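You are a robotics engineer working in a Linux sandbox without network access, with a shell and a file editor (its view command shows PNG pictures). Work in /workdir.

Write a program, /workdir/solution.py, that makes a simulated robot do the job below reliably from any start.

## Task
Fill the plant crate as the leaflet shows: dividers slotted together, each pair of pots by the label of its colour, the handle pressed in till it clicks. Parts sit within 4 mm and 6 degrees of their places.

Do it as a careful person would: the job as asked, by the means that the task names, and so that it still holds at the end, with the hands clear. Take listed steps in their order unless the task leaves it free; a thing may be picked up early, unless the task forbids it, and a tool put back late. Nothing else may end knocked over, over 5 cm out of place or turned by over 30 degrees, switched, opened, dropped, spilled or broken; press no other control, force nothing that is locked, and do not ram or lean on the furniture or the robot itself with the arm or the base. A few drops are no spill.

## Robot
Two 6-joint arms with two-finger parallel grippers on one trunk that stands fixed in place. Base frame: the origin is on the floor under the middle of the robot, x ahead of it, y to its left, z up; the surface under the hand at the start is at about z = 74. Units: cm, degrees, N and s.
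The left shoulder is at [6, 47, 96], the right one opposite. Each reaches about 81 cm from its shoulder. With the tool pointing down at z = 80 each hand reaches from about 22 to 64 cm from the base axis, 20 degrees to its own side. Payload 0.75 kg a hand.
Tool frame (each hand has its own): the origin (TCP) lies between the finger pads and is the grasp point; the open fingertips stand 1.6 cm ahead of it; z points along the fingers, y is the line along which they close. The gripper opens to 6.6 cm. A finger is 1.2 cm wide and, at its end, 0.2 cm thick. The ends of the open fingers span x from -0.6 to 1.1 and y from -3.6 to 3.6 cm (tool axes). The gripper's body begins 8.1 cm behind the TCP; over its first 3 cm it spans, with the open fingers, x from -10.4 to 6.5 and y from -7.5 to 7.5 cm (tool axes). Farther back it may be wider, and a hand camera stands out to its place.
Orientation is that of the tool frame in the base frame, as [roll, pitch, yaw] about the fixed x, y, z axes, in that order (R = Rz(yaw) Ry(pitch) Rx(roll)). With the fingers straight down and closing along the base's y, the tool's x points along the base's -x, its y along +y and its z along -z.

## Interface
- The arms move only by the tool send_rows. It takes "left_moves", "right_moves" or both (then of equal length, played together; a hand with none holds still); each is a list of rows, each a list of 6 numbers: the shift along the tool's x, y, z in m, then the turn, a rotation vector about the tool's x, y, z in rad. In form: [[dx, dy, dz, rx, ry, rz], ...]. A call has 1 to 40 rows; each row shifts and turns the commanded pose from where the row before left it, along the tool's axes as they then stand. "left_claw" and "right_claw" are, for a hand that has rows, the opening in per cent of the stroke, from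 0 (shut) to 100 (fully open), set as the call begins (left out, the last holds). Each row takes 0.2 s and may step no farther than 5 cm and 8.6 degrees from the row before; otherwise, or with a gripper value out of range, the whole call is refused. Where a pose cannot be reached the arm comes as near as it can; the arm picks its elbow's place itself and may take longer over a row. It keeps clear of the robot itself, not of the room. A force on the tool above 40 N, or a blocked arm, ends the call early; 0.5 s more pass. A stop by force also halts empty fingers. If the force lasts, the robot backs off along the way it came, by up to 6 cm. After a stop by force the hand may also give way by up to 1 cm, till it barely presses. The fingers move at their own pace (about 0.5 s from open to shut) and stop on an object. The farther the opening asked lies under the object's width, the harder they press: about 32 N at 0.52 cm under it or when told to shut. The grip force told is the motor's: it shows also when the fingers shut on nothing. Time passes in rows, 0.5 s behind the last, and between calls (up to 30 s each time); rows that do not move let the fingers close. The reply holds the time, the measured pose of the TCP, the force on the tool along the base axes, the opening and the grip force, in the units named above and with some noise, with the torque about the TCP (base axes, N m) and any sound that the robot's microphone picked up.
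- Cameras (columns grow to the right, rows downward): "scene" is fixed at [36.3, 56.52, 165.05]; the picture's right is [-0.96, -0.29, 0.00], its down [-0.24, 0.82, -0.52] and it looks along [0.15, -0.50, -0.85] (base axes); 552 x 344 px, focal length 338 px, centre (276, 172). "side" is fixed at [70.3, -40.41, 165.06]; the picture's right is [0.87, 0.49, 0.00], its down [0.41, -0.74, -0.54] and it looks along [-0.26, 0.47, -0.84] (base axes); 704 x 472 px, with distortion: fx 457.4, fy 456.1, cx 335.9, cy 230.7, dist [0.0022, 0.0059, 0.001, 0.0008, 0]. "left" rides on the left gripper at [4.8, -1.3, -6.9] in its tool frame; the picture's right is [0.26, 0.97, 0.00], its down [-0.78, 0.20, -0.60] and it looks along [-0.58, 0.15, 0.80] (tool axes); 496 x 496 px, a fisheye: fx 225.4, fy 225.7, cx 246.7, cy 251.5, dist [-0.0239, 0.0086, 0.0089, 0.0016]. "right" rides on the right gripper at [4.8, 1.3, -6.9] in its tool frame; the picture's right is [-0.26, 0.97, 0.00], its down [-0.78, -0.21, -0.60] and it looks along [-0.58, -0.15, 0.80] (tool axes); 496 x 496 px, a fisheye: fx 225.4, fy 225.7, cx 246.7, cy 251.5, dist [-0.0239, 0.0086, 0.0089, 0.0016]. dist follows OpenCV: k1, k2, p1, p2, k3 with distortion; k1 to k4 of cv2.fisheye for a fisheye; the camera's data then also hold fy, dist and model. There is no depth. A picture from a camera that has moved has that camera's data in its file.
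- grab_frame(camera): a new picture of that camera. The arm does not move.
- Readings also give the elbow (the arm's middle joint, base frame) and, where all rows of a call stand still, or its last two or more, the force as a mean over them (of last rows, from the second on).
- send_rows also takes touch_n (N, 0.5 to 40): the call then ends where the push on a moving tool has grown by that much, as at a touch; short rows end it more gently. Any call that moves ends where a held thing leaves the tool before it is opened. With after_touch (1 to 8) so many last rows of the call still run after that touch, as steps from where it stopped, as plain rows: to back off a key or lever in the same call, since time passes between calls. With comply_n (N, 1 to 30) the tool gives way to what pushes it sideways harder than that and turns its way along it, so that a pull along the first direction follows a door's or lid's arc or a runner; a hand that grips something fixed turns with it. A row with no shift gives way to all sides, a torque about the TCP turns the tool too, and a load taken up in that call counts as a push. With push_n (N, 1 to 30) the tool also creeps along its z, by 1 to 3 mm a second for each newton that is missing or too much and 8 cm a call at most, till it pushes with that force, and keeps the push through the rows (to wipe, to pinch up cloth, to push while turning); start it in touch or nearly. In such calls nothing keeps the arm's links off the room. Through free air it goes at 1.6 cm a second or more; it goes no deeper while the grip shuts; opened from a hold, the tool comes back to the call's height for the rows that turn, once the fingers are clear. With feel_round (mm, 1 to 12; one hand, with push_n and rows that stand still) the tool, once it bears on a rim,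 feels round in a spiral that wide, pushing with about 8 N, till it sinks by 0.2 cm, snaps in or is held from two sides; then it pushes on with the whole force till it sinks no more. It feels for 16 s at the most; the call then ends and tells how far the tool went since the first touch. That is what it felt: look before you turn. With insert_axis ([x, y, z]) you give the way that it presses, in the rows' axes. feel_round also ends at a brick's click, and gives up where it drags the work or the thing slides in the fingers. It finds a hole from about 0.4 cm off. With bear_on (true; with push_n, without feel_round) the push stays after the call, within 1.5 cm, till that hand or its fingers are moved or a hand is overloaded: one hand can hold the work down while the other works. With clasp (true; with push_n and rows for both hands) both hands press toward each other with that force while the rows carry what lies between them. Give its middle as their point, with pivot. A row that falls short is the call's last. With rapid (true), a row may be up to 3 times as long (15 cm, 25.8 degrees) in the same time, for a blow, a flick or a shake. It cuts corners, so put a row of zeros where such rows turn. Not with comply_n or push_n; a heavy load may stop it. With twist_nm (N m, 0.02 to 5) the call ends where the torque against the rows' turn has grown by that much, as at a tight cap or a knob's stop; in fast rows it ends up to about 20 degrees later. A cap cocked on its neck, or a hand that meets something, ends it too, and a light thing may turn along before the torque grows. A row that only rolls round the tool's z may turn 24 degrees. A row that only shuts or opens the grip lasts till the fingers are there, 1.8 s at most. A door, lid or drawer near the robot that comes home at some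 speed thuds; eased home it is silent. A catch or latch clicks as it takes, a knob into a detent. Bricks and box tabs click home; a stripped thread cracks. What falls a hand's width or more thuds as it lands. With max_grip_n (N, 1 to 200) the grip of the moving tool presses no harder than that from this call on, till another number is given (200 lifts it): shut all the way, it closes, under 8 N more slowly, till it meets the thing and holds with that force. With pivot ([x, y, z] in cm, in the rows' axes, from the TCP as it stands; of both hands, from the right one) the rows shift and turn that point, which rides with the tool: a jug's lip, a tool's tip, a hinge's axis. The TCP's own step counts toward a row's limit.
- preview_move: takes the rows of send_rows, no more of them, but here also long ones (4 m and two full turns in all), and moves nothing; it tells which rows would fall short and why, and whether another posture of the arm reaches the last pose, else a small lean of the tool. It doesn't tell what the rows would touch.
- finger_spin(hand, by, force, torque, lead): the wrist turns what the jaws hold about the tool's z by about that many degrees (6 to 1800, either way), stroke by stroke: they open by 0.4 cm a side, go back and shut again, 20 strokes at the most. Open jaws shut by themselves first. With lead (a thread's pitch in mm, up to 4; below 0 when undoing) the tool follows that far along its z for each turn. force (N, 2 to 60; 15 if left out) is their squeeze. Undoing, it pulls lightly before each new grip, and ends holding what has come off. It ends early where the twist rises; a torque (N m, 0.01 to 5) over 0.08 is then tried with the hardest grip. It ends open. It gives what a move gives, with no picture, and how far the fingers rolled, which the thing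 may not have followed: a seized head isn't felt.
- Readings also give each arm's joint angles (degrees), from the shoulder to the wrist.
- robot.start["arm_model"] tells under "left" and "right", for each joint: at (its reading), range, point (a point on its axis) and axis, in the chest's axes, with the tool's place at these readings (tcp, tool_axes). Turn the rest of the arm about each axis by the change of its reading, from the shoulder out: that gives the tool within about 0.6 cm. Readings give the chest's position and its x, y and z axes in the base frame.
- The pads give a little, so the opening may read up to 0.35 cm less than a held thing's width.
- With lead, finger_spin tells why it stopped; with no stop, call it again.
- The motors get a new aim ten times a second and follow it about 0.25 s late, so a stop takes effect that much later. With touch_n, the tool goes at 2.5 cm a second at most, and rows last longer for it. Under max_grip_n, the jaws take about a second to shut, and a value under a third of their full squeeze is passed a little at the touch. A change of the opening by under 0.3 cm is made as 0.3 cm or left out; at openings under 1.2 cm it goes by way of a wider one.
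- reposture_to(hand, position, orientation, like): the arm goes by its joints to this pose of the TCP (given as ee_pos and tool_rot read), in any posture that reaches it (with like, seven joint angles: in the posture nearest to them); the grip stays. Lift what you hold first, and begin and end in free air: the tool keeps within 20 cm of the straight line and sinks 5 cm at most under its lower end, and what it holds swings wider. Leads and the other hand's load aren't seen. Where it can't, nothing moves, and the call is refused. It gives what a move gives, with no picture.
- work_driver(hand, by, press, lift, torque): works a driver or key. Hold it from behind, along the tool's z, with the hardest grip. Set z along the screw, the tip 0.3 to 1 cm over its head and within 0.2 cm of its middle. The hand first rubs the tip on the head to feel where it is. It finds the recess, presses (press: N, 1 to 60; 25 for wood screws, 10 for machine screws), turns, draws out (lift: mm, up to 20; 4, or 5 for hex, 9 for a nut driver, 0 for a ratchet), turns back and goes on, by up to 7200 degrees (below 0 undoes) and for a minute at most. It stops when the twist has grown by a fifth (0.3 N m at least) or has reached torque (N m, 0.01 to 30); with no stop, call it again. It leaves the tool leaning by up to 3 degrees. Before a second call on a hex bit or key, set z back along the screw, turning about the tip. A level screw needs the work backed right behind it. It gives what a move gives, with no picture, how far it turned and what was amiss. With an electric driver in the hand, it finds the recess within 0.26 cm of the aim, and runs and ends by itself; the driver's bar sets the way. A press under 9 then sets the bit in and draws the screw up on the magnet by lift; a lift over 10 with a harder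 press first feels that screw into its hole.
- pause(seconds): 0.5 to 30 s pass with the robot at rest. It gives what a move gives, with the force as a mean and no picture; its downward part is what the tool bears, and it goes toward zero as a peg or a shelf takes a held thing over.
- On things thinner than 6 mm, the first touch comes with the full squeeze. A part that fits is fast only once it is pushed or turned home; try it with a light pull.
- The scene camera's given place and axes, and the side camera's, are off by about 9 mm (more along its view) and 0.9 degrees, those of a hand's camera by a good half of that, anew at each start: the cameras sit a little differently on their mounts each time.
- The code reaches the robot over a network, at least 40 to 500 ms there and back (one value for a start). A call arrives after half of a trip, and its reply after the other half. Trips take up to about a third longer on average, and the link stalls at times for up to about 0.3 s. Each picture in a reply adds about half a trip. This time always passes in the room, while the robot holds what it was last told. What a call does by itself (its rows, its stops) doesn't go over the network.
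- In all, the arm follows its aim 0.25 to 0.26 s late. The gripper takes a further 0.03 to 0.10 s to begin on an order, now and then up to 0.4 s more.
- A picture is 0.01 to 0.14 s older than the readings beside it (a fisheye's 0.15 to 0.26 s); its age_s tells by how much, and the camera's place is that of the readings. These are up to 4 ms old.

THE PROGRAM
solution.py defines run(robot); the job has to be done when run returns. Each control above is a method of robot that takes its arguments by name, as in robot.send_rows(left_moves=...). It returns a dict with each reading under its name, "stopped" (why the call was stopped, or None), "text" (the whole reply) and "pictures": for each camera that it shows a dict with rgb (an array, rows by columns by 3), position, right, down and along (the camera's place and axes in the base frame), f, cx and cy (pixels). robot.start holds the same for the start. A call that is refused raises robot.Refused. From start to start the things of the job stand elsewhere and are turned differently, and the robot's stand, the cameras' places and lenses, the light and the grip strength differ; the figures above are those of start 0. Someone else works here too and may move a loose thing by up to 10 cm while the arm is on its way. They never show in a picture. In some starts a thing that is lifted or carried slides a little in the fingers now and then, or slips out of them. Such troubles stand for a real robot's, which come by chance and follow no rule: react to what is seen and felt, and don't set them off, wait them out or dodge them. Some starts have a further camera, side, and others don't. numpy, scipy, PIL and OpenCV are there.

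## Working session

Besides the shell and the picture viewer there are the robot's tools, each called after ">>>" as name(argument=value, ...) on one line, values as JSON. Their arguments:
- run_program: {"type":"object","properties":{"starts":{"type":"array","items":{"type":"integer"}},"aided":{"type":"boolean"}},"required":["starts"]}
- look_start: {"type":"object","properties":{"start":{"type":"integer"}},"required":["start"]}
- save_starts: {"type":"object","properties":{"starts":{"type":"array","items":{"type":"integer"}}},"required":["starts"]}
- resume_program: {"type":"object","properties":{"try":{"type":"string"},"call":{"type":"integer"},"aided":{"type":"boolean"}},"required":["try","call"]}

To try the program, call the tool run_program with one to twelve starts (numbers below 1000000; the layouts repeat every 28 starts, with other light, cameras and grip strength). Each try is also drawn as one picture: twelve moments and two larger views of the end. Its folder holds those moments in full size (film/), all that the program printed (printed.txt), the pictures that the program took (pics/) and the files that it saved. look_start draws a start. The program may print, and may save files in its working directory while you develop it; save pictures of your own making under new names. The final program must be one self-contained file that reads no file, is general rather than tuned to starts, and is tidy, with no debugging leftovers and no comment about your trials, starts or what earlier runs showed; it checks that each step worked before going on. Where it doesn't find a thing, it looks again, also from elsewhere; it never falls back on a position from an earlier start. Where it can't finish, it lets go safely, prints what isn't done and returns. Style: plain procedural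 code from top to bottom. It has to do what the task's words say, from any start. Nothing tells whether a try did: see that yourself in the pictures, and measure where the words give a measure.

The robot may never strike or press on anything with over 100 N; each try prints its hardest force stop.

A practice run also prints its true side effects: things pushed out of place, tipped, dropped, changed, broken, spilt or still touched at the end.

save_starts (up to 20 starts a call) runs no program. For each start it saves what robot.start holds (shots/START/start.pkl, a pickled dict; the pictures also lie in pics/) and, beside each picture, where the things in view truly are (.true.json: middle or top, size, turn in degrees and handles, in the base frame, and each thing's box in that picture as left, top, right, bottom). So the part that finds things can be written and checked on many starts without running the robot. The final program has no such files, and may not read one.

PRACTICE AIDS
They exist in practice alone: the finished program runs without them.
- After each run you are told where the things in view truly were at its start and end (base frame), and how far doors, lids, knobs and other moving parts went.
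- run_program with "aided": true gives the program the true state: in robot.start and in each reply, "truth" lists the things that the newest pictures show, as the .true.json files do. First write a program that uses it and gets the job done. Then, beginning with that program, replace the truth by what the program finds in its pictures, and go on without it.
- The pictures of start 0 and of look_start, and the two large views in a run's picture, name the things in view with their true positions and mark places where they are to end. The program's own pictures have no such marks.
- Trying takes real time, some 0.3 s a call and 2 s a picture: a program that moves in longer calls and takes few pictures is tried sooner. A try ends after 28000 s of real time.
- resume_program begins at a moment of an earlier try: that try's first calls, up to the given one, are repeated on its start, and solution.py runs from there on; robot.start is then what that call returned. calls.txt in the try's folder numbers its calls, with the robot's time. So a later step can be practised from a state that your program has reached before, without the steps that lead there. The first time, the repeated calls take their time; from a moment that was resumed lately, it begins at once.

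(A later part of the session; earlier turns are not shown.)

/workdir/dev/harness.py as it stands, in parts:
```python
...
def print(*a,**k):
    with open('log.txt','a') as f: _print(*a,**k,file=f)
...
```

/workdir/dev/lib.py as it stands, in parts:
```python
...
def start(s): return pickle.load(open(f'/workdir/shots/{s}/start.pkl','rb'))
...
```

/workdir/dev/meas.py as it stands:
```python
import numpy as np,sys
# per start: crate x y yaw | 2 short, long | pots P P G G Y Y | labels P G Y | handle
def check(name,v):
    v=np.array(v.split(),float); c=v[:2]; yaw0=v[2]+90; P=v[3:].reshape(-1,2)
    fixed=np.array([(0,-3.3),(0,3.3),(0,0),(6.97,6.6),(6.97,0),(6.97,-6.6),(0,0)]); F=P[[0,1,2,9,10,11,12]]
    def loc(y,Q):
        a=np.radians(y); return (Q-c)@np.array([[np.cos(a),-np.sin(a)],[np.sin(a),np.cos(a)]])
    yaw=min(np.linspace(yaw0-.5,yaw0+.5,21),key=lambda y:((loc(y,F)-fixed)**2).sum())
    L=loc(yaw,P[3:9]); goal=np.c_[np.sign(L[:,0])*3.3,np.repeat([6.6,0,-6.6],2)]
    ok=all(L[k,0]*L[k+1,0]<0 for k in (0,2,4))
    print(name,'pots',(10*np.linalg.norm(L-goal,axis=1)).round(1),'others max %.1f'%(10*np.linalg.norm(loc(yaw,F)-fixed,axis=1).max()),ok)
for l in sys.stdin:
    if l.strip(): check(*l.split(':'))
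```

View /workdir/runs/070_start358/film.png

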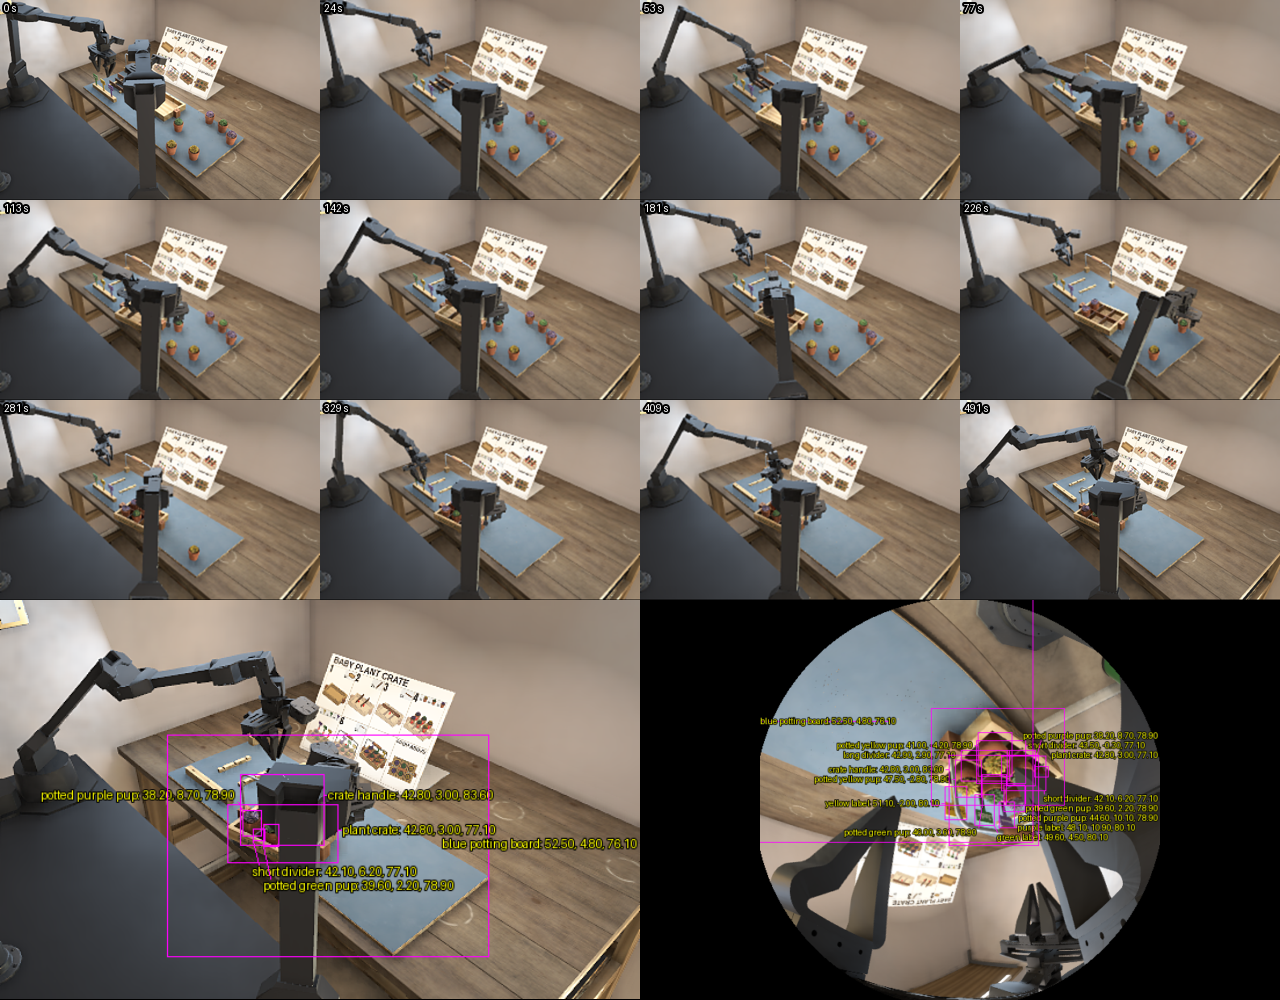

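```bash
cd /workdir; cat > solution.py <<'EOF'
def run(robot):
    print(robot.start["stopped"], robot.start["left_contact_force"], robot.start.get("heard"), robot.start["left_ee_pos"])
EOF
```

```text
(no output)
```

>>> resume_program(try="070_start358", call=292)

```text
start 358: the program ran to its end; ended at 483 s after 0 calls; force stops 1, the hardest at 40 N; side effects: crate handle is still touched; picture: runs/071_start358/film.png
truly, at the start (base frame, cm): short divider middle [49.5, 33.3, 76.8], turned -90.0 degrees; short divider middle [53.5, 33.3, 76.8], turned -90.0 degrees; long divider middle [57.5, 33.3, 76.8], turned -90.0 degrees; potted purple pup middle [65.3, -20.6, 78.3], turned -167.0 degrees; potted purple pup middle [61.3, -35.6, 78.3], turned -92.0 degrees; purple label middle [41.5, 25.8, 79.8], turned -90.0 degrees; potted green pup middle [50.4, -14.7, 78.3], turned 134.0 degrees; potted green pup middle [64.9, -28.5, 78.3], turned 49.0 degrees; green label middle [41.5, 40.8, 79.8], turned -90.0 degrees; potted yellow pup middle [42.8, -30.9, 78.3], turned -170.0 degrees; potted yellow pup middle [38.2, -22.7, 78.3], turned -28.0 degrees; yellow label middle [41.5, 33.3, 79.8], turned -90.0 degrees; crate handle middle [65.3, 33.3, 82.4], turned -90.0 degrees; blue potting board middle [52.5, 4.8, 76.1], turned -90.0 degrees; plant crate middle [57.0, 4.8, 77.1], turned -90.0 degrees
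truly, at the end (base frame, cm): short divider middle [43.5, -0.3, 77.1], turned 13.0 degrees; short divider middle [42.1, 6.2, 77.1], turned 13.0 degrees; long divider middle [42.9, 2.9, 77.1], turned -77.0 degrees; potted purple pup middle [44.6, 10.1, 78.9], turned -120.0 degrees; potted purple pup middle [38.2, 8.7, 78.9], turned -44.0 degrees; purple label middle [48.1, 10.9, 80.1], turned -77.0 degrees; potted green pup middle [39.6, 2.2, 78.9], turned 154.0 degrees; potted green pup middle [46.0, 3.6, 78.9], turned 83.0 degrees; green label middle [49.6, 4.5, 80.1], turned -77.0 degrees; potted yellow pup middle [41.0, -4.2, 78.9], turned -142.0 degrees; potted yellow pup middle [47.5, -2.8, 78.9], turned -18.0 degrees; yellow label middle [51.1, -2.0, 80.1], turned -77.0 degrees; crate handle middle [42.8, 3.0, 83.6], turned -78.0 degrees; plant crate middle [42.8, 3.0, 77.1], turned -77.0 degrees; blue potting board middle [52.5, 4.8, 76.1], turned -90.0 degrees
stopped in row 4 (left hand): the force on the tool passed its limit at 40 N (the readings are from after the stop); the commanded pose is now the measured one [2.8, -4.1, 2.9] snap [42.9, 2.64, 91.82]
```

>>> resume_program(try="070_start345", call=335)

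```text
start 345: the program ran to its end; ended at 515 s after 0 calls; force stops 1, the hardest at 40 N; side effects: crate handle is still touched; picture: runs/072_start345/film.png
truly, at the start (base frame, cm): short divider middle [39.5, 23.3, 76.8], turned -90.0 degrees; short divider middle [43.5, 23.3, 76.8], turned -90.0 degrees; long divider middle [47.5, 23.3, 76.8], turned -90.0 degrees; potted purple pup middle [47.0, -43.0, 78.3], turned 73.0 degrees; potted purple pup middle [38.9, -46.8, 78.3], turned -147.0 degrees; purple label middle [31.5, 15.8, 79.8], turned -90.0 degrees; potted green pup middle [28.3, -41.4, 78.3], turned -117.0 degrees; potted green pup middle [56.2, -37.9, 78.3], turned -117.0 degrees; green label middle [31.5, 30.8, 79.8], turned -90.0 degrees; potted yellow pup middle [28.9, -32.2, 78.3], turned -80.0 degrees; potted yellow pup middle [33.7, 4.9, 78.3], turned -34.0 degrees; yellow label middle [31.5, 23.3, 79.8], turned -90.0 degrees; crate handle middle [55.3, 23.3, 82.4], turned -90.0 degrees; blue potting board middle [42.5, -5.2, 76.1], turned -90.0 degrees; plant crate middle [47.0, -5.2, 77.1], turned -90.0 degrees
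truly, at the end (base frame, cm): short divider middle [36.5, -2.4, 77.1], turned -1.0 degrees; short divider middle [36.6, 4.2, 77.1], turned 0.0 degrees; long divider middle [36.5, 0.9, 77.1], turned -91.0 degrees; potted purple pup middle [39.8, 7.5, 78.9], turned 156.0 degrees; potted purple pup middle [33.4, 7.5, 78.9], turned -83.0 degrees; purple label middle [43.7, 7.4, 80.1], turned -90.0 degrees; potted green pup middle [39.8, 1.0, 78.9], turned -77.0 degrees; potted green pup middle [33.1, 1.0, 78.9], turned -67.0 degrees; green label middle [43.5, 0.8, 80.1], turned -91.0 degrees; potted yellow pup middle [33.3, -5.6, 78.9], turned -57.0 degrees; potted yellow pup middle [39.8, -5.7, 78.9], turned -46.0 degrees; yellow label middle [43.5, -5.8, 80.1], turned -91.0 degrees; crate handle middle [36.6, 0.8, 83.6], turned -90.0 degrees; plant crate middle [36.6, 0.8, 77.1], turned -90.0 degrees; blue potting board middle [42.5, -5.2, 76.1], turned -90.0 degrees; crate leaflet middle [79.5, -8.1, 87.3], turned -77.0 degrees
stopped in row 4 (left hand): the force on the tool passed its limit at 40 N (the readings are from after the stop); the commanded pose is now the measured one [10.3, -14.3, 8.6] snap [36.36, 0.11, 92.03]
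```

```bash
cd /workdir; cp dev/final_070.py solution.py; cmp solution.py runs/070_start358/solution.py && echo restored
```

```text
restored
```

```bash
cd /workdir; cmp solution.py dev/final_070.py && head -30 solution.py; grep -nE "open\(|pickle|truth|trace|TODO|debug|start [0-9]|imwrite|time\.sleep" solution.py; awk 'length>120' solution.py | wc -l; python3 - <<'EOF'
import ast,re
s=open('/workdir/solution.py').read(); t=ast.parse(s)
names=[n.name for n in t.body if isinstance(n,(ast.FunctionDef,ast.ClassDef))]+[x.id for n in t.body if isinstance(n,ast.Assign) for y in n.targets for x in ast.walk(y) if isinstance(x,ast.Name)]
print('unused',[n for n in names if len(re.findall(r'\b'+n+r'\b',s))<2])
EOF
```

```text
"""Fills the plant crate: dividers, pots, labels and handle.

The arms are soft and their readings are off by several degrees, so every fine move is steered by the hand cameras:
models of the board, the crate and the parts are fitted to the edges in their pictures. The left hand fits the
dividers, labels and handle, the right hand the pots. Each step is checked, and done again where it has failed.
"""
from functools import lru_cache
from itertools import product
from types import SimpleNamespace

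import numpy as np
import cv2
from scipy.optimize import linear_sum_assignment
from scipy.spatial import ConvexHull
from scipy.spatial.transform import Rotation
from scipy.ndimage import gaussian_filter1d

# ---------------------------------------------------------------- poses (4 x 4, cm)


def turn(x=0.0, y=0.0, z=0.0):
    """Rotation by degrees about the fixed x, y and z axes."""
    return Rotation.from_euler("xyz", [x, y, z], degrees=True).as_matrix()


def pose(place=(0, 0, 0), rotation=None):
    T = np.eye(4)
    T[:3, 3] = place
    if rotation is not None:
        T[:3, :3] = rotation
483:# The truth lies off the reading by a bias (joint offsets and a small rest), learnt from pictures.
0
unused []
```

>>> run_program(starts=[392,394,395,399,402,405,407,410,413,416])

```text
start 392: the program ran to its end; ended at 504 s after 315 calls; force stops 0; side effects: none; picture: runs/073_start392/film.png
truly, at the start (base frame, cm): short divider middle [44.5, 33.3, 76.8], turned -90.0 degrees; short divider middle [48.5, 33.3, 76.8], turned -90.0 degrees; long divider middle [52.5, 33.3, 76.8], turned -90.0 degrees; potted purple pup middle [58.3, -21.3, 78.3], turned 169.0 degrees; potted purple pup middle [38.8, -33.4, 78.3], turned -112.0 degrees; purple label middle [36.5, 25.8, 79.8], turned -90.0 degrees; potted green pup middle [35.6, 2.8, 78.3], turned 161.0 degrees; potted green pup middle [52.1, -30.1, 78.3], turned -109.0 degrees; green label middle [36.5, 40.8, 79.8], turned -90.0 degrees; potted yellow pup middle [34.3, -11.2, 78.3], turned -84.0 degrees; potted yellow pup middle [48.0, -14.1, 78.3], turned 111.0 degrees; yellow label middle [36.5, 33.3, 79.8], turned -90.0 degrees; crate handle middle [60.3, 33.3, 82.4], turned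 -90.0 degrees; blue potting board middle [47.5, 4.8, 76.1], turned -90.0 degrees; plant crate middle [52.0, 4.8, 77.1], turned -90.0 degrees
truly, at the end (base frame, cm): short divider middle [39.4, -0.7, 77.1], turned 8.0 degrees; short divider middle [38.6, 5.8, 77.1], turned 8.0 degrees; long divider middle [39.0, 2.5, 77.1], turned -83.0 degrees; potted purple pup middle [41.5, 9.4, 78.9], turned -159.0 degrees; potted purple pup middle [34.8, 8.6, 78.9], turned -26.0 degrees; purple label middle [45.0, 10.0, 80.1], turned -82.0 degrees; potted green pup middle [42.3, 3.0, 78.9], turned 155.0 degrees; potted green pup middle [35.7, 2.1, 78.9], turned -70.0 degrees; green label middle [45.9, 3.5, 80.1], turned -82.0 degrees; potted yellow pup middle [36.5, -4.5, 78.9], turned -81.0 degrees; potted yellow pup middle [43.2, -3.5, 78.9], turned 123.0 degrees; yellow label middle [46.8, -3.0, 80.1], turned -82.0 degrees; crate handle middle [39.0, 2.6, 83.6], turned -82.0 degrees; plant crate middle [39.0, 2.6, 77.1], turned -82.0 degrees; blue potting board middle [47.5, 4.8, 76.1], turned -90.0 degrees
The crate is filled and its handle has clicked home.

start 394: the program ran to its end; ended at 558 s after 312 calls; force stops 0; side effects: none; picture: runs/073_start394/film.png
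truly, at the start (base frame, cm): short divider middle [44.5, 33.3, 76.8], turned -90.0 degrees; short divider middle [48.5, 33.3, 76.8], turned -90.0 degrees; long divider middle [52.5, 33.3, 76.8], turned -90.0 degrees; potted purple pup middle [60.8, -25.2, 78.3], turned -14.0 degrees; potted purple pup middle [36.8, -37.8, 78.3], turned 46.0 degrees; purple label middle [36.5, 25.8, 79.8], turned -90.0 degrees; potted green pup middle [37.4, -17.7, 78.3], turned 175.0 degrees; potted green pup middle [49.0, -22.1, 78.3], turned -179.0 degrees; green label middle [36.5, 40.8, 79.8], turned -90.0 degrees; potted yellow pup middle [57.9, -34.4, 78.3], turned -10.0 degrees; potted yellow pup middle [33.2, -9.2, 78.3], turned -173.0 degrees; yellow label middle [36.5, 33.3, 79.8], turned -90.0 degrees; crate handle middle [60.3, 33.3, 82.4], turned -90.0 degrees; blue potting board middle [47.5, 4.8, 76.1], turned -90.0 degrees; plant crate middle [52.0, 4.8, 77.1], turned -90.0 degrees
truly, at the end (base frame, cm): short divider middle [38.6, -0.6, 77.1], turned 4.0 degrees; short divider middle [38.2, 6.0, 77.1], turned 4.0 degrees; long divider middle [38.5, 2.6, 77.1], turned -86.0 degrees; potted purple pup middle [34.7, 9.1, 78.9], turned 28.0 degrees; potted purple pup middle [41.1, 9.3, 78.9], turned 132.0 degrees; purple label middle [44.9, 9.8, 80.1], turned -86.0 degrees; potted green pup middle [35.2, 2.5, 78.9], turned -168.0 degrees; potted green pup middle [41.6, 2.8, 78.9], turned -154.0 degrees; green label middle [45.4, 3.2, 80.1], turned -86.0 degrees; potted yellow pup middle [35.7, -4.0, 78.9], turned 31.0 degrees; potted yellow pup middle [42.2, -3.6, 78.9], turned -175.0 degrees; yellow label middle [45.8, -3.4, 80.1], turned -86.0 degrees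; crate handle middle [38.4, 2.7, 83.6], turned -86.0 degrees; plant crate middle [38.4, 2.7, 77.1], turned -86.0 degrees; blue potting board middle [47.5, 4.8, 76.1], turned -90.0 degrees
The crate is filled and its handle has clicked home.

start 395: the program ran to its end; ended at 536 s after 319 calls; force stops 0; side effects: none; picture: runs/073_start395/film.png
truly, at the start (base frame, cm): short divider middle [49.5, 28.3, 76.8], turned -90.0 degrees; short divider middle [53.5, 28.3, 76.8], turned -90.0 degrees; long divider middle [57.5, 28.3, 76.8], turned -90.0 degrees; potted purple pup middle [56.5, -28.7, 78.3], turned -90.0 degrees; potted purple pup middle [62.9, -42.1, 78.3], turned -112.0 degrees; purple label middle [41.5, 20.8, 79.8], turned -90.0 degrees; potted green pup middle [51.1, -38.3, 78.3], turned -12.0 degrees; potted green pup middle [64.3, -29.1, 78.3], turned -67.0 degrees; green label middle [41.5, 35.8, 79.8], turned -90.0 degrees; potted yellow pup middle [41.5, -32.5, 78.3], turned 58.0 degrees; potted yellow pup middle [40.2, -20.9, 78.3], turned -131.0 degrees; yellow label middle [41.5, 28.3, 79.8], turned -90.0 degrees; crate handle middle [65.3, 28.3, 82.4], turned -90.0 degrees; blue potting board middle [52.5, -0.2, 76.1], turned -90.0 degrees; plant crate middle [57.0, -0.2, 77.1], turned -90.0 degrees
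truly, at the end (base frame, cm): short divider middle [43.3, 0.1, 77.1], turned 13.0 degrees; short divider middle [41.8, 6.5, 77.1], turned 13.0 degrees; long divider middle [42.6, 3.2, 77.1], turned -77.0 degrees; potted purple pup middle [37.8, 8.8, 78.9], turned -49.0 degrees; potted purple pup middle [44.2, 10.5, 78.9], turned -30.0 degrees; purple label middle [47.9, 11.2, 80.1], turned -77.0 degrees; potted green pup middle [39.4, 2.5, 78.9], turned 34.0 degrees; potted green pup middle [45.8, 3.9, 78.9], turned -31.0 degrees; green label middle [49.3, 4.9, 80.1], turned -77.0 degrees; potted yellow pup middle [47.3, -2.4, 78.9], turned 84.0 degrees; potted yellow pup middle [40.8, -3.9, 78.9], turned -117.0 degrees; yellow label middle [50.9, -1.6, 80.1], turned -77.0 degrees; crate handle middle [42.6, 3.3, 83.6], turned -77.0 degrees; plant crate middle [42.6, 3.3, 77.1], turned -77.0 degrees; blue potting board middle [52.5, -0.2, 76.1], turned -90.0 degrees
The crate is filled and its handle has clicked home.

start 399: the program ran to its end; ended at 456 s after 304 calls; force stops 0; side effects: none; picture: runs/073_start399/film.png
truly, at the start (base frame, cm): short divider middle [39.5, 33.3, 76.8], turned -90.0 degrees; short divider middle [43.5, 33.3, 76.8], turned -90.0 degrees; long divider middle [47.5, 33.3, 76.8], turned -90.0 degrees; potted purple pup middle [51.7, -32.7, 78.3], turned -151.0 degrees; potted purple pup middle [38.2, -27.4, 78.3], turned -177.0 degrees; purple label middle [31.5, 25.8, 79.8], turned -90.0 degrees; potted green pup middle [33.1, 15.1, 78.3], turned -13.0 degrees; potted green pup middle [52.5, -21.7, 78.3], turned -96.0 degrees; green label middle [31.5, 40.8, 79.8], turned -90.0 degrees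; potted yellow pup middle [29.7, -23.8, 78.3], turned -144.0 degrees; potted yellow pup middle [42.0, -16.7, 78.3], turned 25.0 degrees; yellow label middle [31.5, 33.3, 79.8], turned -90.0 degrees; crate handle middle [55.3, 33.3, 82.4], turned -90.0 degrees; plant crate middle [47.0, 4.8, 77.1], turned -90.0 degrees; blue potting board middle [42.5, 4.8, 76.1], turned -90.0 degrees
truly, at the end (base frame, cm): short divider middle [37.8, -1.4, 77.1], turned 0.0 degrees; short divider middle [37.8, 5.2, 77.1], turned 0.0 degrees; long divider middle [37.8, 2.0, 77.1], turned -90.0 degrees; potted purple pup middle [41.2, 8.5, 78.9], turned -79.0 degrees; potted purple pup middle [34.6, 8.6, 78.9], turned -145.0 degrees; purple label middle [44.7, 8.5, 80.1], turned -90.0 degrees; potted green pup middle [34.5, 2.0, 78.9], turned -21.0 degrees; potted green pup middle [41.0, 2.0, 78.9], turned -70.0 degrees; green label middle [44.7, 1.8, 80.1], turned -90.0 degrees; potted yellow pup middle [34.6, -4.6, 78.9], turned -131.0 degrees; potted yellow pup middle [41.2, -4.7, 78.9], turned 37.0 degrees; yellow label middle [44.7, -4.7, 80.1], turned -90.0 degrees; crate handle middle [37.8, 1.9, 83.6], turned -90.0 degrees; plant crate middle [37.8, 1.9, 77.1], turned -90.0 degrees; blue potting board middle [42.5, 4.8, 76.1], turned -90.0 degrees; crate leaflet middle [76.9, 12.8, 87.3], turned -103.0 degrees
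The crate is filled and its handle has clicked home.

start 402: the program ran to its end; ended at 495 s after 326 calls; force stops 0; side effects: none; picture: runs/073_start402/film.png
truly, at the start (base frame, cm): short divider middle [49.5, 28.3, 76.8], turned -90.0 degrees; short divider middle [53.5, 28.3, 76.8], turned -90.0 degrees; long divider middle [57.5, 28.3, 76.8], turned -90.0 degrees; potted purple pup middle [66.0, -35.9, 78.3], turned 150.0 degrees; potted purple pup middle [40.0, -8.3, 78.3], turned 111.0 degrees; purple label middle [41.5, 20.8, 79.8], turned -90.0 degrees; potted green pup middle [48.0, -17.5, 78.3], turned -80.0 degrees; potted green pup middle [55.2, -31.3, 78.3], turned -29.0 degrees; green label middle [41.5, 35.8, 79.8], turned -90.0 degrees; potted yellow pup middle [37.8, -34.1, 78.3], turned -82.0 degrees; potted yellow pup middle [36.8, -24.7, 78.3], turned -27.0 degrees; yellow label middle [41.5, 28.3, 79.8], turned -90.0 degrees; crate handle middle [65.3, 28.3, 82.4], turned -90.0 degrees; blue potting board middle [52.5, -0.2, 76.1], turned -90.0 degrees; plant crate middle [57.0, -0.2, 77.1], turned -90.0 degrees
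truly, at the end (base frame, cm): short divider middle [43.4, -1.6, 77.1], turned 12.0 degrees; short divider middle [42.0, 4.8, 77.1], turned 12.0 degrees; long divider middle [42.7, 1.5, 77.1], turned -78.0 degrees; potted purple pup middle [38.1, 7.2, 78.9], turned -161.0 degrees; potted purple pup middle [44.5, 8.7, 78.9], turned 73.0 degrees; purple label middle [48.1, 9.5, 80.1], turned -78.0 degrees; potted green pup middle [46.0, 2.3, 78.9], turned -64.0 degrees; potted green pup middle [39.4, 0.8, 78.9], turned 9.0 degrees; green label middle [49.5, 3.1, 80.1], turned -78.0 degrees; potted yellow pup middle [47.4, -4.2, 78.9], turned -58.0 degrees; potted yellow pup middle [40.9, -5.5, 78.9], turned -13.0 degrees; yellow label middle [50.8, -3.4, 80.1], turned -78.0 degrees; crate handle middle [42.7, 1.6, 83.6], turned -78.0 degrees; plant crate middle [42.7, 1.6, 77.1], turned -78.0 degrees; blue potting board middle [52.5, -0.2, 76.1], turned -90.0 degrees
The crate is filled and its handle has clicked home.

start 405: the program ran to its end; ended at 646 s after 326 calls; force stops 0; side effects: none; picture: runs/073_start405/film.png
truly, at the start (base frame, cm): short divider middle [44.5, 23.3, 76.8], turned -90.0 degrees; short divider middle [48.5, 23.3, 76.8], turned -90.0 degrees; long divider middle [52.5, 23.3, 76.8], turned -90.0 degrees; potted purple pup middle [60.1, -33.7, 78.3], turned -105.0 degrees; potted purple pup middle [46.0, -43.5, 78.3], turned 59.0 degrees; purple label middle [36.5, 15.8, 79.8], turned -90.0 degrees; potted green pup middle [33.9, -34.2, 78.3], turned 82.0 degrees; potted green pup middle [49.2, -33.2, 78.3], turned 51.0 degrees; green label middle [36.5, 30.8, 79.8], turned -90.0 degrees; potted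 yellow pup middle [42.6, -25.9, 78.3], turned 169.0 degrees; potted yellow pup middle [33.3, -2.2, 78.3], turned -97.0 degrees; yellow label middle [36.5, 23.3, 79.8], turned -90.0 degrees; crate handle middle [60.3, 23.3, 82.4], turned -90.0 degrees; blue potting board middle [47.5, -5.2, 76.1], turned -90.0 degrees; plant crate middle [52.0, -5.2, 77.1], turned -90.0 degrees
truly, at the end (base frame, cm): short divider middle [43.4, -1.4, 77.1], turned 11.0 degrees; short divider middle [42.1, 5.0, 77.1], turned 12.0 degrees; long divider middle [42.7, 1.8, 77.1], turned -78.0 degrees; potted purple pup middle [38.2, 7.4, 78.9], turned -58.0 degrees; potted purple pup middle [44.7, 8.9, 78.9], turned 156.0 degrees; purple label middle [48.2, 9.6, 80.1], turned -78.0 degrees; potted green pup middle [46.1, 2.4, 78.9], turned 61.0 degrees; potted green pup middle [39.7, 1.1, 78.9], turned 89.0 degrees; green label middle [49.5, 3.2, 80.1], turned -79.0 degrees; potted yellow pup middle [40.8, -5.3, 78.9], turned -174.0 degrees; potted yellow pup middle [47.4, -4.1, 78.9], turned -107.0 degrees; yellow label middle [50.8, -3.3, 80.1], turned -79.0 degrees; crate handle middle [42.7, 1.8, 83.6], turned -78.0 degrees; plant crate middle [42.7, 1.8, 77.1], turned -78.0 degrees; blue potting board middle [47.5, -5.2, 76.1], turned -90.0 degrees; crate leaflet middle [76.2, -3.0, 87.3], turned -91.0 degrees
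The crate is filled and its handle has clicked home.

start 407: the program ran to its end; ended at 614 s after 319 calls; force stops 0; side effects: none; picture: runs/073_start407/film.png
truly, at the start (base frame, cm): short divider middle [39.5, 33.3, 76.8], turned -90.0 degrees; short divider middle [43.5, 33.3, 76.8], turned -90.0 degrees; long divider middle [47.5, 33.3, 76.8], turned -90.0 degrees; potted purple pup middle [48.3, -22.6, 78.3], turned 158.0 degrees; potted purple pup middle [29.2, -15.9, 78.3], turned -162.0 degrees; purple label middle [31.5, 25.8, 79.8], turned -90.0 degrees; potted green pup middle [35.8, -37.5, 78.3], turned 48.0 degrees; potted green pup middle [49.0, -30.8, 78.3], turned -52.0 degrees; green label middle [31.5, 40.8, 79.8], turned -90.0 degrees; potted yellow pup middle [28.5, -23.6, 78.3], turned -69.0 degrees; potted yellow pup middle [51.9, -14.1, 78.3], turned -153.0 degrees; yellow label middle [31.5, 33.3, 79.8], turned -90.0 degrees; crate handle middle [55.3, 33.3, 82.4], turned -90.0 degrees; blue potting board middle [42.5, 4.8, 76.1], turned -90.0 degrees; plant crate middle [47.0, 4.8, 77.1], turned -90.0 degrees
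truly, at the end (base frame, cm): short divider middle [37.5, -0.8, 77.1], turned 0.0 degrees; short divider middle [37.5, 5.8, 77.1], turned 0.0 degrees; long divider middle [37.5, 2.5, 77.1], turned -90.0 degrees; potted purple pup middle [40.8, 9.1, 78.9], turned -144.0 degrees; potted purple pup middle [34.1, 9.1, 78.9], turned 179.0 degrees; purple label middle [44.4, 9.1, 80.1], turned -90.0 degrees; potted green pup middle [34.1, 2.4, 78.9], turned 90.0 degrees; potted green pup middle [40.7, 2.4, 78.9], turned -17.0 degrees; green label middle [44.5, 2.5, 80.1], turned -90.0 degrees; potted yellow pup middle [40.8, -4.1, 78.9], turned -65.0 degrees; potted yellow pup middle [34.3, -4.0, 78.9], turned -132.0 degrees; yellow label middle [44.4, -4.1, 80.1], turned -90.0 degrees; crate handle middle [37.5, 2.5, 83.6], turned -90.0 degrees; plant crate middle [37.5, 2.5, 77.1], turned -90.0 degrees; blue potting board middle [42.5, 4.8, 76.1], turned -90.0 degrees; crate leaflet middle [77.9, 4.6, 87.3], turned -109.0 degrees
The crate is filled and its handle has clicked home.

start 410: the program ran to its end; ended at 564 s after 355 calls; force stops 0; side effects: none; picture: runs/073_start410/film.png
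truly, at the start (base frame, cm): short divider middle [44.5, 33.3, 76.8], turned -90.0 degrees; short divider middle [48.5, 33.3, 76.8], turned -90.0 degrees; long divider middle [52.5, 33.3, 76.8], turned -90.0 degrees; potted purple pup middle [59.6, -21.3, 78.3], turned 110.0 degrees; potted purple pup middle [41.7, -26.2, 78.3], turned -96.0 degrees; purple label middle [36.5, 25.8, 79.8], turned -90.0 degrees; potted green pup middle [42.0, -38.1, 78.3], turned -153.0 degrees; potted green pup middle [56.0, -30.8, 78.3], turned -117.0 degrees; green label middle [36.5, 40.8, 79.8], turned -90.0 degrees; potted yellow pup middle [31.6, -7.2, 78.3], turned 155.0 degrees; potted yellow pup middle [33.8, 3.3, 78.3], turned -75.0 degrees; yellow label middle [36.5, 33.3, 79.8], turned -90.0 degrees; crate handle middle [60.3, 33.3, 82.4], turned -90.0 degrees; blue potting board middle [47.5, 4.8, 76.1], turned -90.0 degrees; plant crate middle [52.0, 4.8, 77.1], turned -90.0 degrees
truly, at the end (base frame, cm): short divider middle [38.1, -0.6, 77.1], turned -1.0 degrees; short divider middle [38.3, 6.0, 77.1], turned -2.0 degrees; long divider middle [38.1, 2.6, 77.1], turned -92.0 degrees; potted purple pup middle [35.0, 9.5, 78.9], turned 147.0 degrees; potted purple pup middle [41.4, 9.1, 78.9], turned -24.0 degrees; purple label middle [45.3, 9.1, 80.1], turned -92.0 degrees; potted green pup middle [41.3, 2.6, 78.9], turned -116.0 degrees; potted green pup middle [34.7, 2.7, 78.9], turned -75.0 degrees; green label middle [45.0, 2.5, 80.1], turned -91.0 degrees; potted yellow pup middle [41.2, -4.1, 78.9], turned 148.0 degrees; potted yellow pup middle [34.6, -3.9, 78.9], turned -81.0 degrees; yellow label middle [44.9, -4.1, 80.1], turned -91.0 degrees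; crate handle middle [38.2, 2.7, 83.6], turned -91.0 degrees; plant crate middle [38.2, 2.7, 77.1], turned -91.0 degrees; blue potting board middle [47.5, 4.8, 76.1], turned -90.0 degrees
The crate is filled and its handle has clicked home.

start 413: the program ran to its end; ended at 606 s after 337 calls; force stops 0; side effects: none; picture: runs/073_start413/film.png
truly, at the start (base frame, cm): short divider middle [39.5, 28.3, 76.8], turned -90.0 degrees; short divider middle [43.5, 28.3, 76.8], turned -90.0 degrees; long divider middle [47.5, 28.3, 76.8], turned -90.0 degrees; potted purple pup middle [47.2, -37.5, 78.3], turned -51.0 degrees; potted purple pup middle [28.7, -30.5, 78.3], turned 93.0 degrees; purple label middle [31.5, 20.8, 79.8], turned -90.0 degrees; potted green pup middle [28.6, -2.1, 78.3], turned -116.0 degrees; potted green pup middle [57.4, -31.8, 78.3], turned -50.0 degrees; green label middle [31.5, 35.8, 79.8], turned -90.0 degrees; potted yellow pup middle [39.4, -32.3, 78.3], turned -118.0 degrees; potted yellow pup middle [30.6, -9.4, 78.3], turned 113.0 degrees; yellow label middle [31.5, 28.3, 79.8], turned -90.0 degrees; crate handle middle [55.3, 28.3, 82.4], turned -90.0 degrees; blue potting board middle [42.5, -0.2, 76.1], turned -90.0 degrees; plant crate middle [47.0, -0.2, 77.1], turned -90.0 degrees
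truly, at the end (base frame, cm): short divider middle [37.2, -1.4, 77.1], turned 0.0 degrees; short divider middle [37.2, 5.2, 77.1], turned 0.0 degrees; long divider middle [37.2, 1.9, 77.1], turned -91.0 degrees; potted purple pup middle [40.6, 8.5, 78.9], turned 38.0 degrees; potted purple pup middle [34.0, 8.5, 78.9], turned -178.0 degrees; purple label middle [44.2, 8.5, 80.1], turned -91.0 degrees; potted green pup middle [40.5, 1.8, 78.9], turned -124.0 degrees; potted green pup middle [33.8, 1.8, 78.9], turned -6.0 degrees; green label middle [44.1, 1.9, 80.1], turned -91.0 degrees; potted yellow pup middle [33.7, -4.7, 78.9], turned -85.0 degrees; potted yellow pup middle [40.5, -4.7, 78.9], turned 107.0 degrees; yellow label middle [44.1, -4.7, 80.1], turned -91.0 degrees; crate handle middle [37.2, 1.9, 83.6], turned -90.0 degrees; plant crate middle [37.2, 1.9, 77.1], turned -90.0 degrees; blue potting board middle [42.5, -0.2, 76.1], turned -90.0 degrees; crate leaflet middle [76.0, -1.7, 87.3], turned -83.0 degrees
Trying again: the pot 6 is not where it was.
Trying again: a pot stands off the middle of its cell.
The crate is filled and its handle has clicked home.

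start 416: the program ran to its end; ended at 467 s after 301 calls; force stops 0; side effects: none; picture: runs/073_start416/film.png
truly, at the start (base frame, cm): short divider middle [39.5, 28.3, 76.8], turned -90.0 degrees; short divider middle [43.5, 28.3, 76.8], turned -90.0 degrees; long divider middle [47.5, 28.3, 76.8], turned -90.0 degrees; potted purple pup middle [54.1, -32.4, 78.3], turned 84.0 degrees; potted purple pup middle [26.9, -5.2, 78.3], turned 81.0 degrees; purple label middle [31.5, 20.8, 79.8], turned -90.0 degrees; potted green pup middle [47.2, -20.1, 78.3], turned 47.0 degrees; potted green pup middle [44.9, -32.9, 78.3], turned -33.0 degrees; green label middle [31.5, 35.8, 79.8], turned -90.0 degrees; potted yellow pup middle [36.4, -22.8, 78.3], turned -172.0 degrees; potted yellow pup middle [31.2, -12.6, 78.3], turned 135.0 degrees; yellow label middle [31.5, 28.3, 79.8], turned -90.0 degrees; crate handle middle [55.3, 28.3, 82.4], turned -90.0 degrees; blue potting board middle [42.5, -0.2, 76.1], turned -90.0 degrees; plant crate middle [47.0, -0.2, 77.1], turned -90.0 degrees
truly, at the end (base frame, cm): short divider middle [39.0, -2.0, 77.1], turned 9.0 degrees; short divider middle [38.0, 4.5, 77.1], turned 8.0 degrees; long divider middle [38.4, 1.3, 77.1], turned -82.0 degrees; potted purple pup middle [34.2, 7.3, 78.9], turned 129.0 degrees; potted purple pup middle [40.8, 8.1, 78.9], turned 106.0 degrees; purple label middle [44.4, 8.8, 80.1], turned -82.0 degrees; potted green pup middle [41.8, 1.6, 78.9], turned 68.0 degrees; potted green pup middle [35.1, 0.8, 78.9], turned 5.0 degrees; green label middle [45.4, 2.3, 80.1], turned -82.0 degrees; potted yellow pup middle [42.6, -4.8, 78.9], turned -162.0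 degrees; potted yellow pup middle [36.0, -5.9, 78.9], turned 135.0 degrees; yellow label middle [46.3, -4.2, 80.1], turned -82.0 degrees; crate handle middle [38.5, 1.3, 83.6], turned -81.0 degrees; plant crate middle [38.5, 1.3, 77.1], turned -81.0 degrees; blue potting board middle [42.5, -0.2, 76.1], turned -90.0 degrees; crate leaflet middle [73.8, 1.5, 87.3], turned -93.0 degrees
The crate is filled and its handle has clicked home.
```

```bash
cd /workdir; cmp solution.py dev/final_070.py && cmp solution.py runs/073_start416/solution.py && echo same; python3 dev/meas.py <<'EOF'
392: 39.0 2.6 -82 39.4 -0.7 38.6 5.8 39.0 2.5 41.5 9.4 34.8 8.6 42.3 3.0 35.7 2.1 36.5 -4.5 43.2 -3.5 45.0 10.0 45.9 3.5 46.8 -3.0 39.0 2.6
394: 38.4 2.7 -86 38.6 -0.6 38.2 6.0 38.5 2.6 34.7 9.1 41.1 9.3 35.2 2.5 41.6 2.8 35.7 -4.0 42.2 -3.6 44.9 9.8 45.4 3.2 45.8 -3.4 38.4 2.7
395: 42.6 3.3 -77 43.3 0.1 41.8 6.5 42.6 3.2 37.8 8.8 44.2 10.5 39.4 2.5 45.8 3.9 47.3 -2.4 40.8 -3.9 47.9 11.2 49.3 4.9 50.9 -1.6 42.6 3.3
399: 37.8 1.9 -90 37.8 -1.4 37.8 5.2 37.8 2.0 41.2 8.5 34.6 8.6 34.5 2.0 41.0 2.0 34.6 -4.6 41.2 -4.7 44.7 8.5 44.7 1.8 44.7 -4.7 37.8 1.9
402: 42.7 1.6 -78 43.4 -1.6 42.0 4.8 42.7 1.5 38.1 7.2 44.5 8.7 46.0 2.3 39.4 0.8 47.4 -4.2 40.9 -5.5 48.1 9.5 49.5 3.1 50.8 -3.4 42.7 1.6
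405: 42.7 1.8 -78 43.4 -1.4 42.1 5.0 42.7 1.8 38.2 7.4 44.7 8.9 46.1 2.4 39.7 1.1 40.8 -5.3 47.4 -4.1 48.2 9.6 49.5 3.2 50.8 -3.3 42.7 1.8
407: 37.5 2.5 -90 37.5 -0.8 37.5 5.8 37.5 2.5 40.8 9.1 34.1 9.1 34.1 2.4 40.7 2.4 40.8 -4.1 34.3 -4.0 44.4 9.1 44.5 2.5 44.4 -4.1 37.5 2.5
410: 38.2 2.7 -91 38.1 -0.6 38.3 6.0 38.1 2.6 35.0 9.5 41.4 9.1 41.3 2.6 34.7 2.7 41.2 -4.1 34.6 -3.9 45.3 9.1 45.0 2.5 44.9 -4.1 38.2 2.7
413: 37.2 1.9 -90 37.2 -1.4 37.2 5.2 37.2 1.9 40.6 8.5 34.0 8.5 40.5 1.8 33.8 1.8 33.7 -4.7 40.5 -4.7 44.2 8.5 44.1 1.9 44.1 -4.7 37.2 1.9
416: 38.5 1.3 -81 39.0 -2.0 38.0 4.5 38.4 1.3 34.2 7.3 40.8 8.1 41.8 1.6 35.1 0.8 42.6 -4.8 36.0 -5.9 44.4 8.8 45.4 2.3 46.3 -4.2 38.5 1.3
EOF
cat runs/070_*/printed.txt runs/073_*/printed.txt | sort | uniq -c; ls -d runs/*_start{348,341,342,345,350,353,355,358,362,365,392,394,395,399,402,405,407,410,413,416} | tr '\n' ' '
```

```text
same
392 pots [2.  1.3 0.4 0.7 1.6 0.6] others max 1.0 True
394 pots [0.7 2.5 1.  1.6 1.7 0.7] others max 1.4 True
395 pots [2.2 1.4 0.6 1.4 0.1 0.7] others max 1.0 True
399 pots [0.8 1.2 0.9 1.5 1.5 1.2] others max 1.1 True
402 pots [1.6 0.6 0.7 1.3 1.  0.6] others max 1.0 True
405 pots [2.2 0.9 1.8 2.4 0.3 1.8] others max 0.7 True
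407 pots [0.  1.  1.4 1.4 0.  1.4] others max 0.7 True
410 pots [1.4 2.9 2.  2.2 1.7 1.6] others max 1.7 True
413 pots [0.8 0.8 0.9 1.5 1.8 0.2] others max 0.7 True
416 pots [0.7 2.2 1.9 1.4 1.5 2.8] others max 1.0 True
     20 The crate is filled and its handle has clicked home.
      1 Trying again: a pot stands off the middle of its cell.
      1 Trying again: the pot 3 slipped out of the fingers.
      1 Trying again: the pot 4 is not where it was.
      2 Trying again: the pot 4 slipped out of the fingers.
      1 Trying again: the pot 5 is not where it was.
      1 Trying again: the pot 6 is not where it was.
      1 Trying again: the pot 6 slipped out of the fingers.
runs/070_start341 runs/070_start342 runs/070_start345 runs/070_start348 runs/070_start350 runs/070_start353 runs/070_start355 runs/070_start358 runs/070_start362 runs/070_start365 runs/071_start358 runs/072_start345 runs/073_start392 runs/073_start394 runs/073_start395 runs/073_start399 runs/073_start402 runs/073_start405 runs/073_start407 runs/073_start410 runs/073_start413 runs/073_start416 
```

View /workdir/runs/073_start413/film.png

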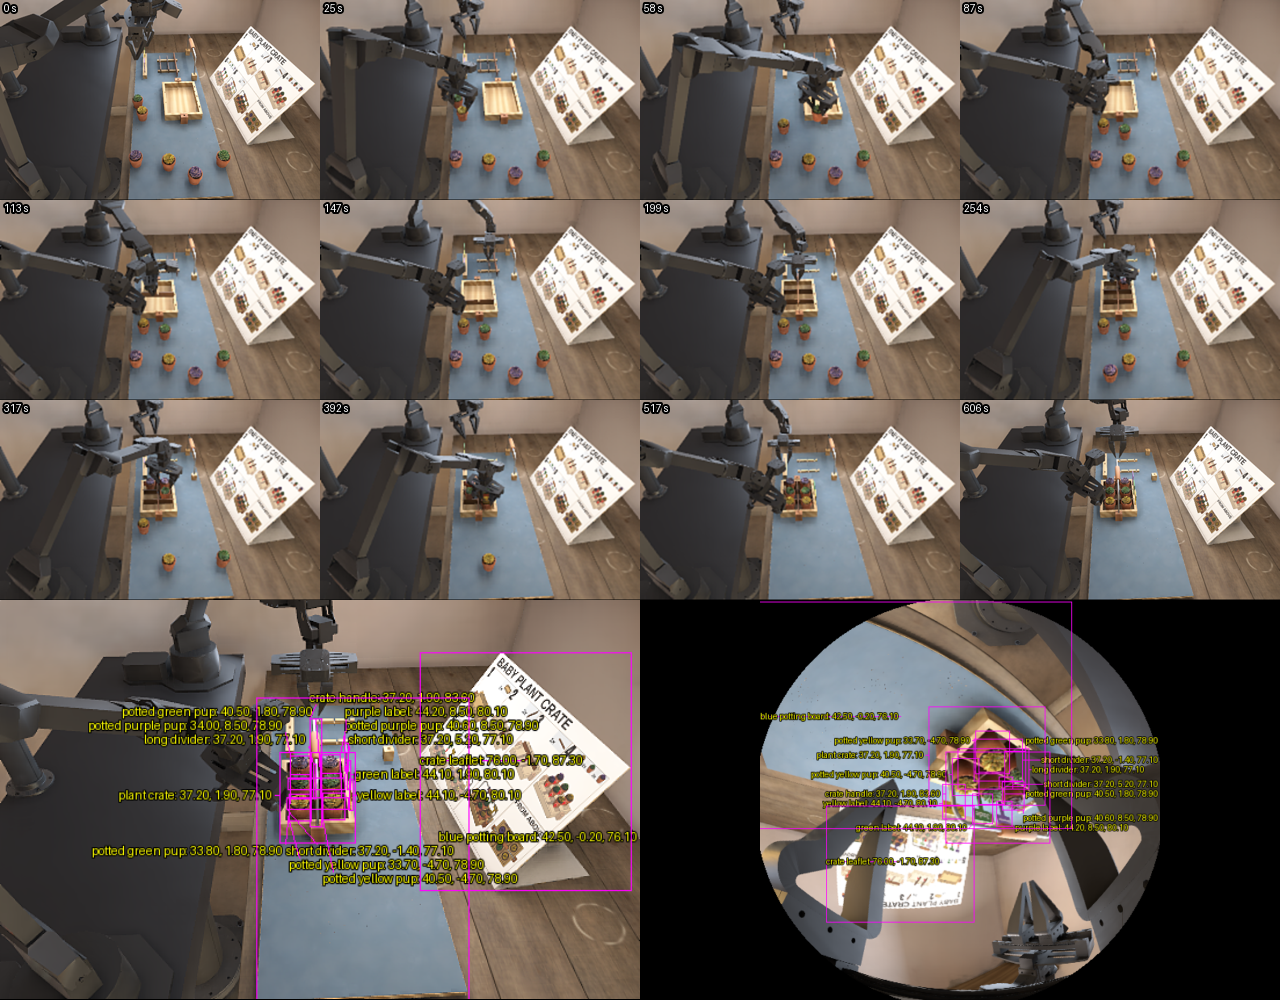

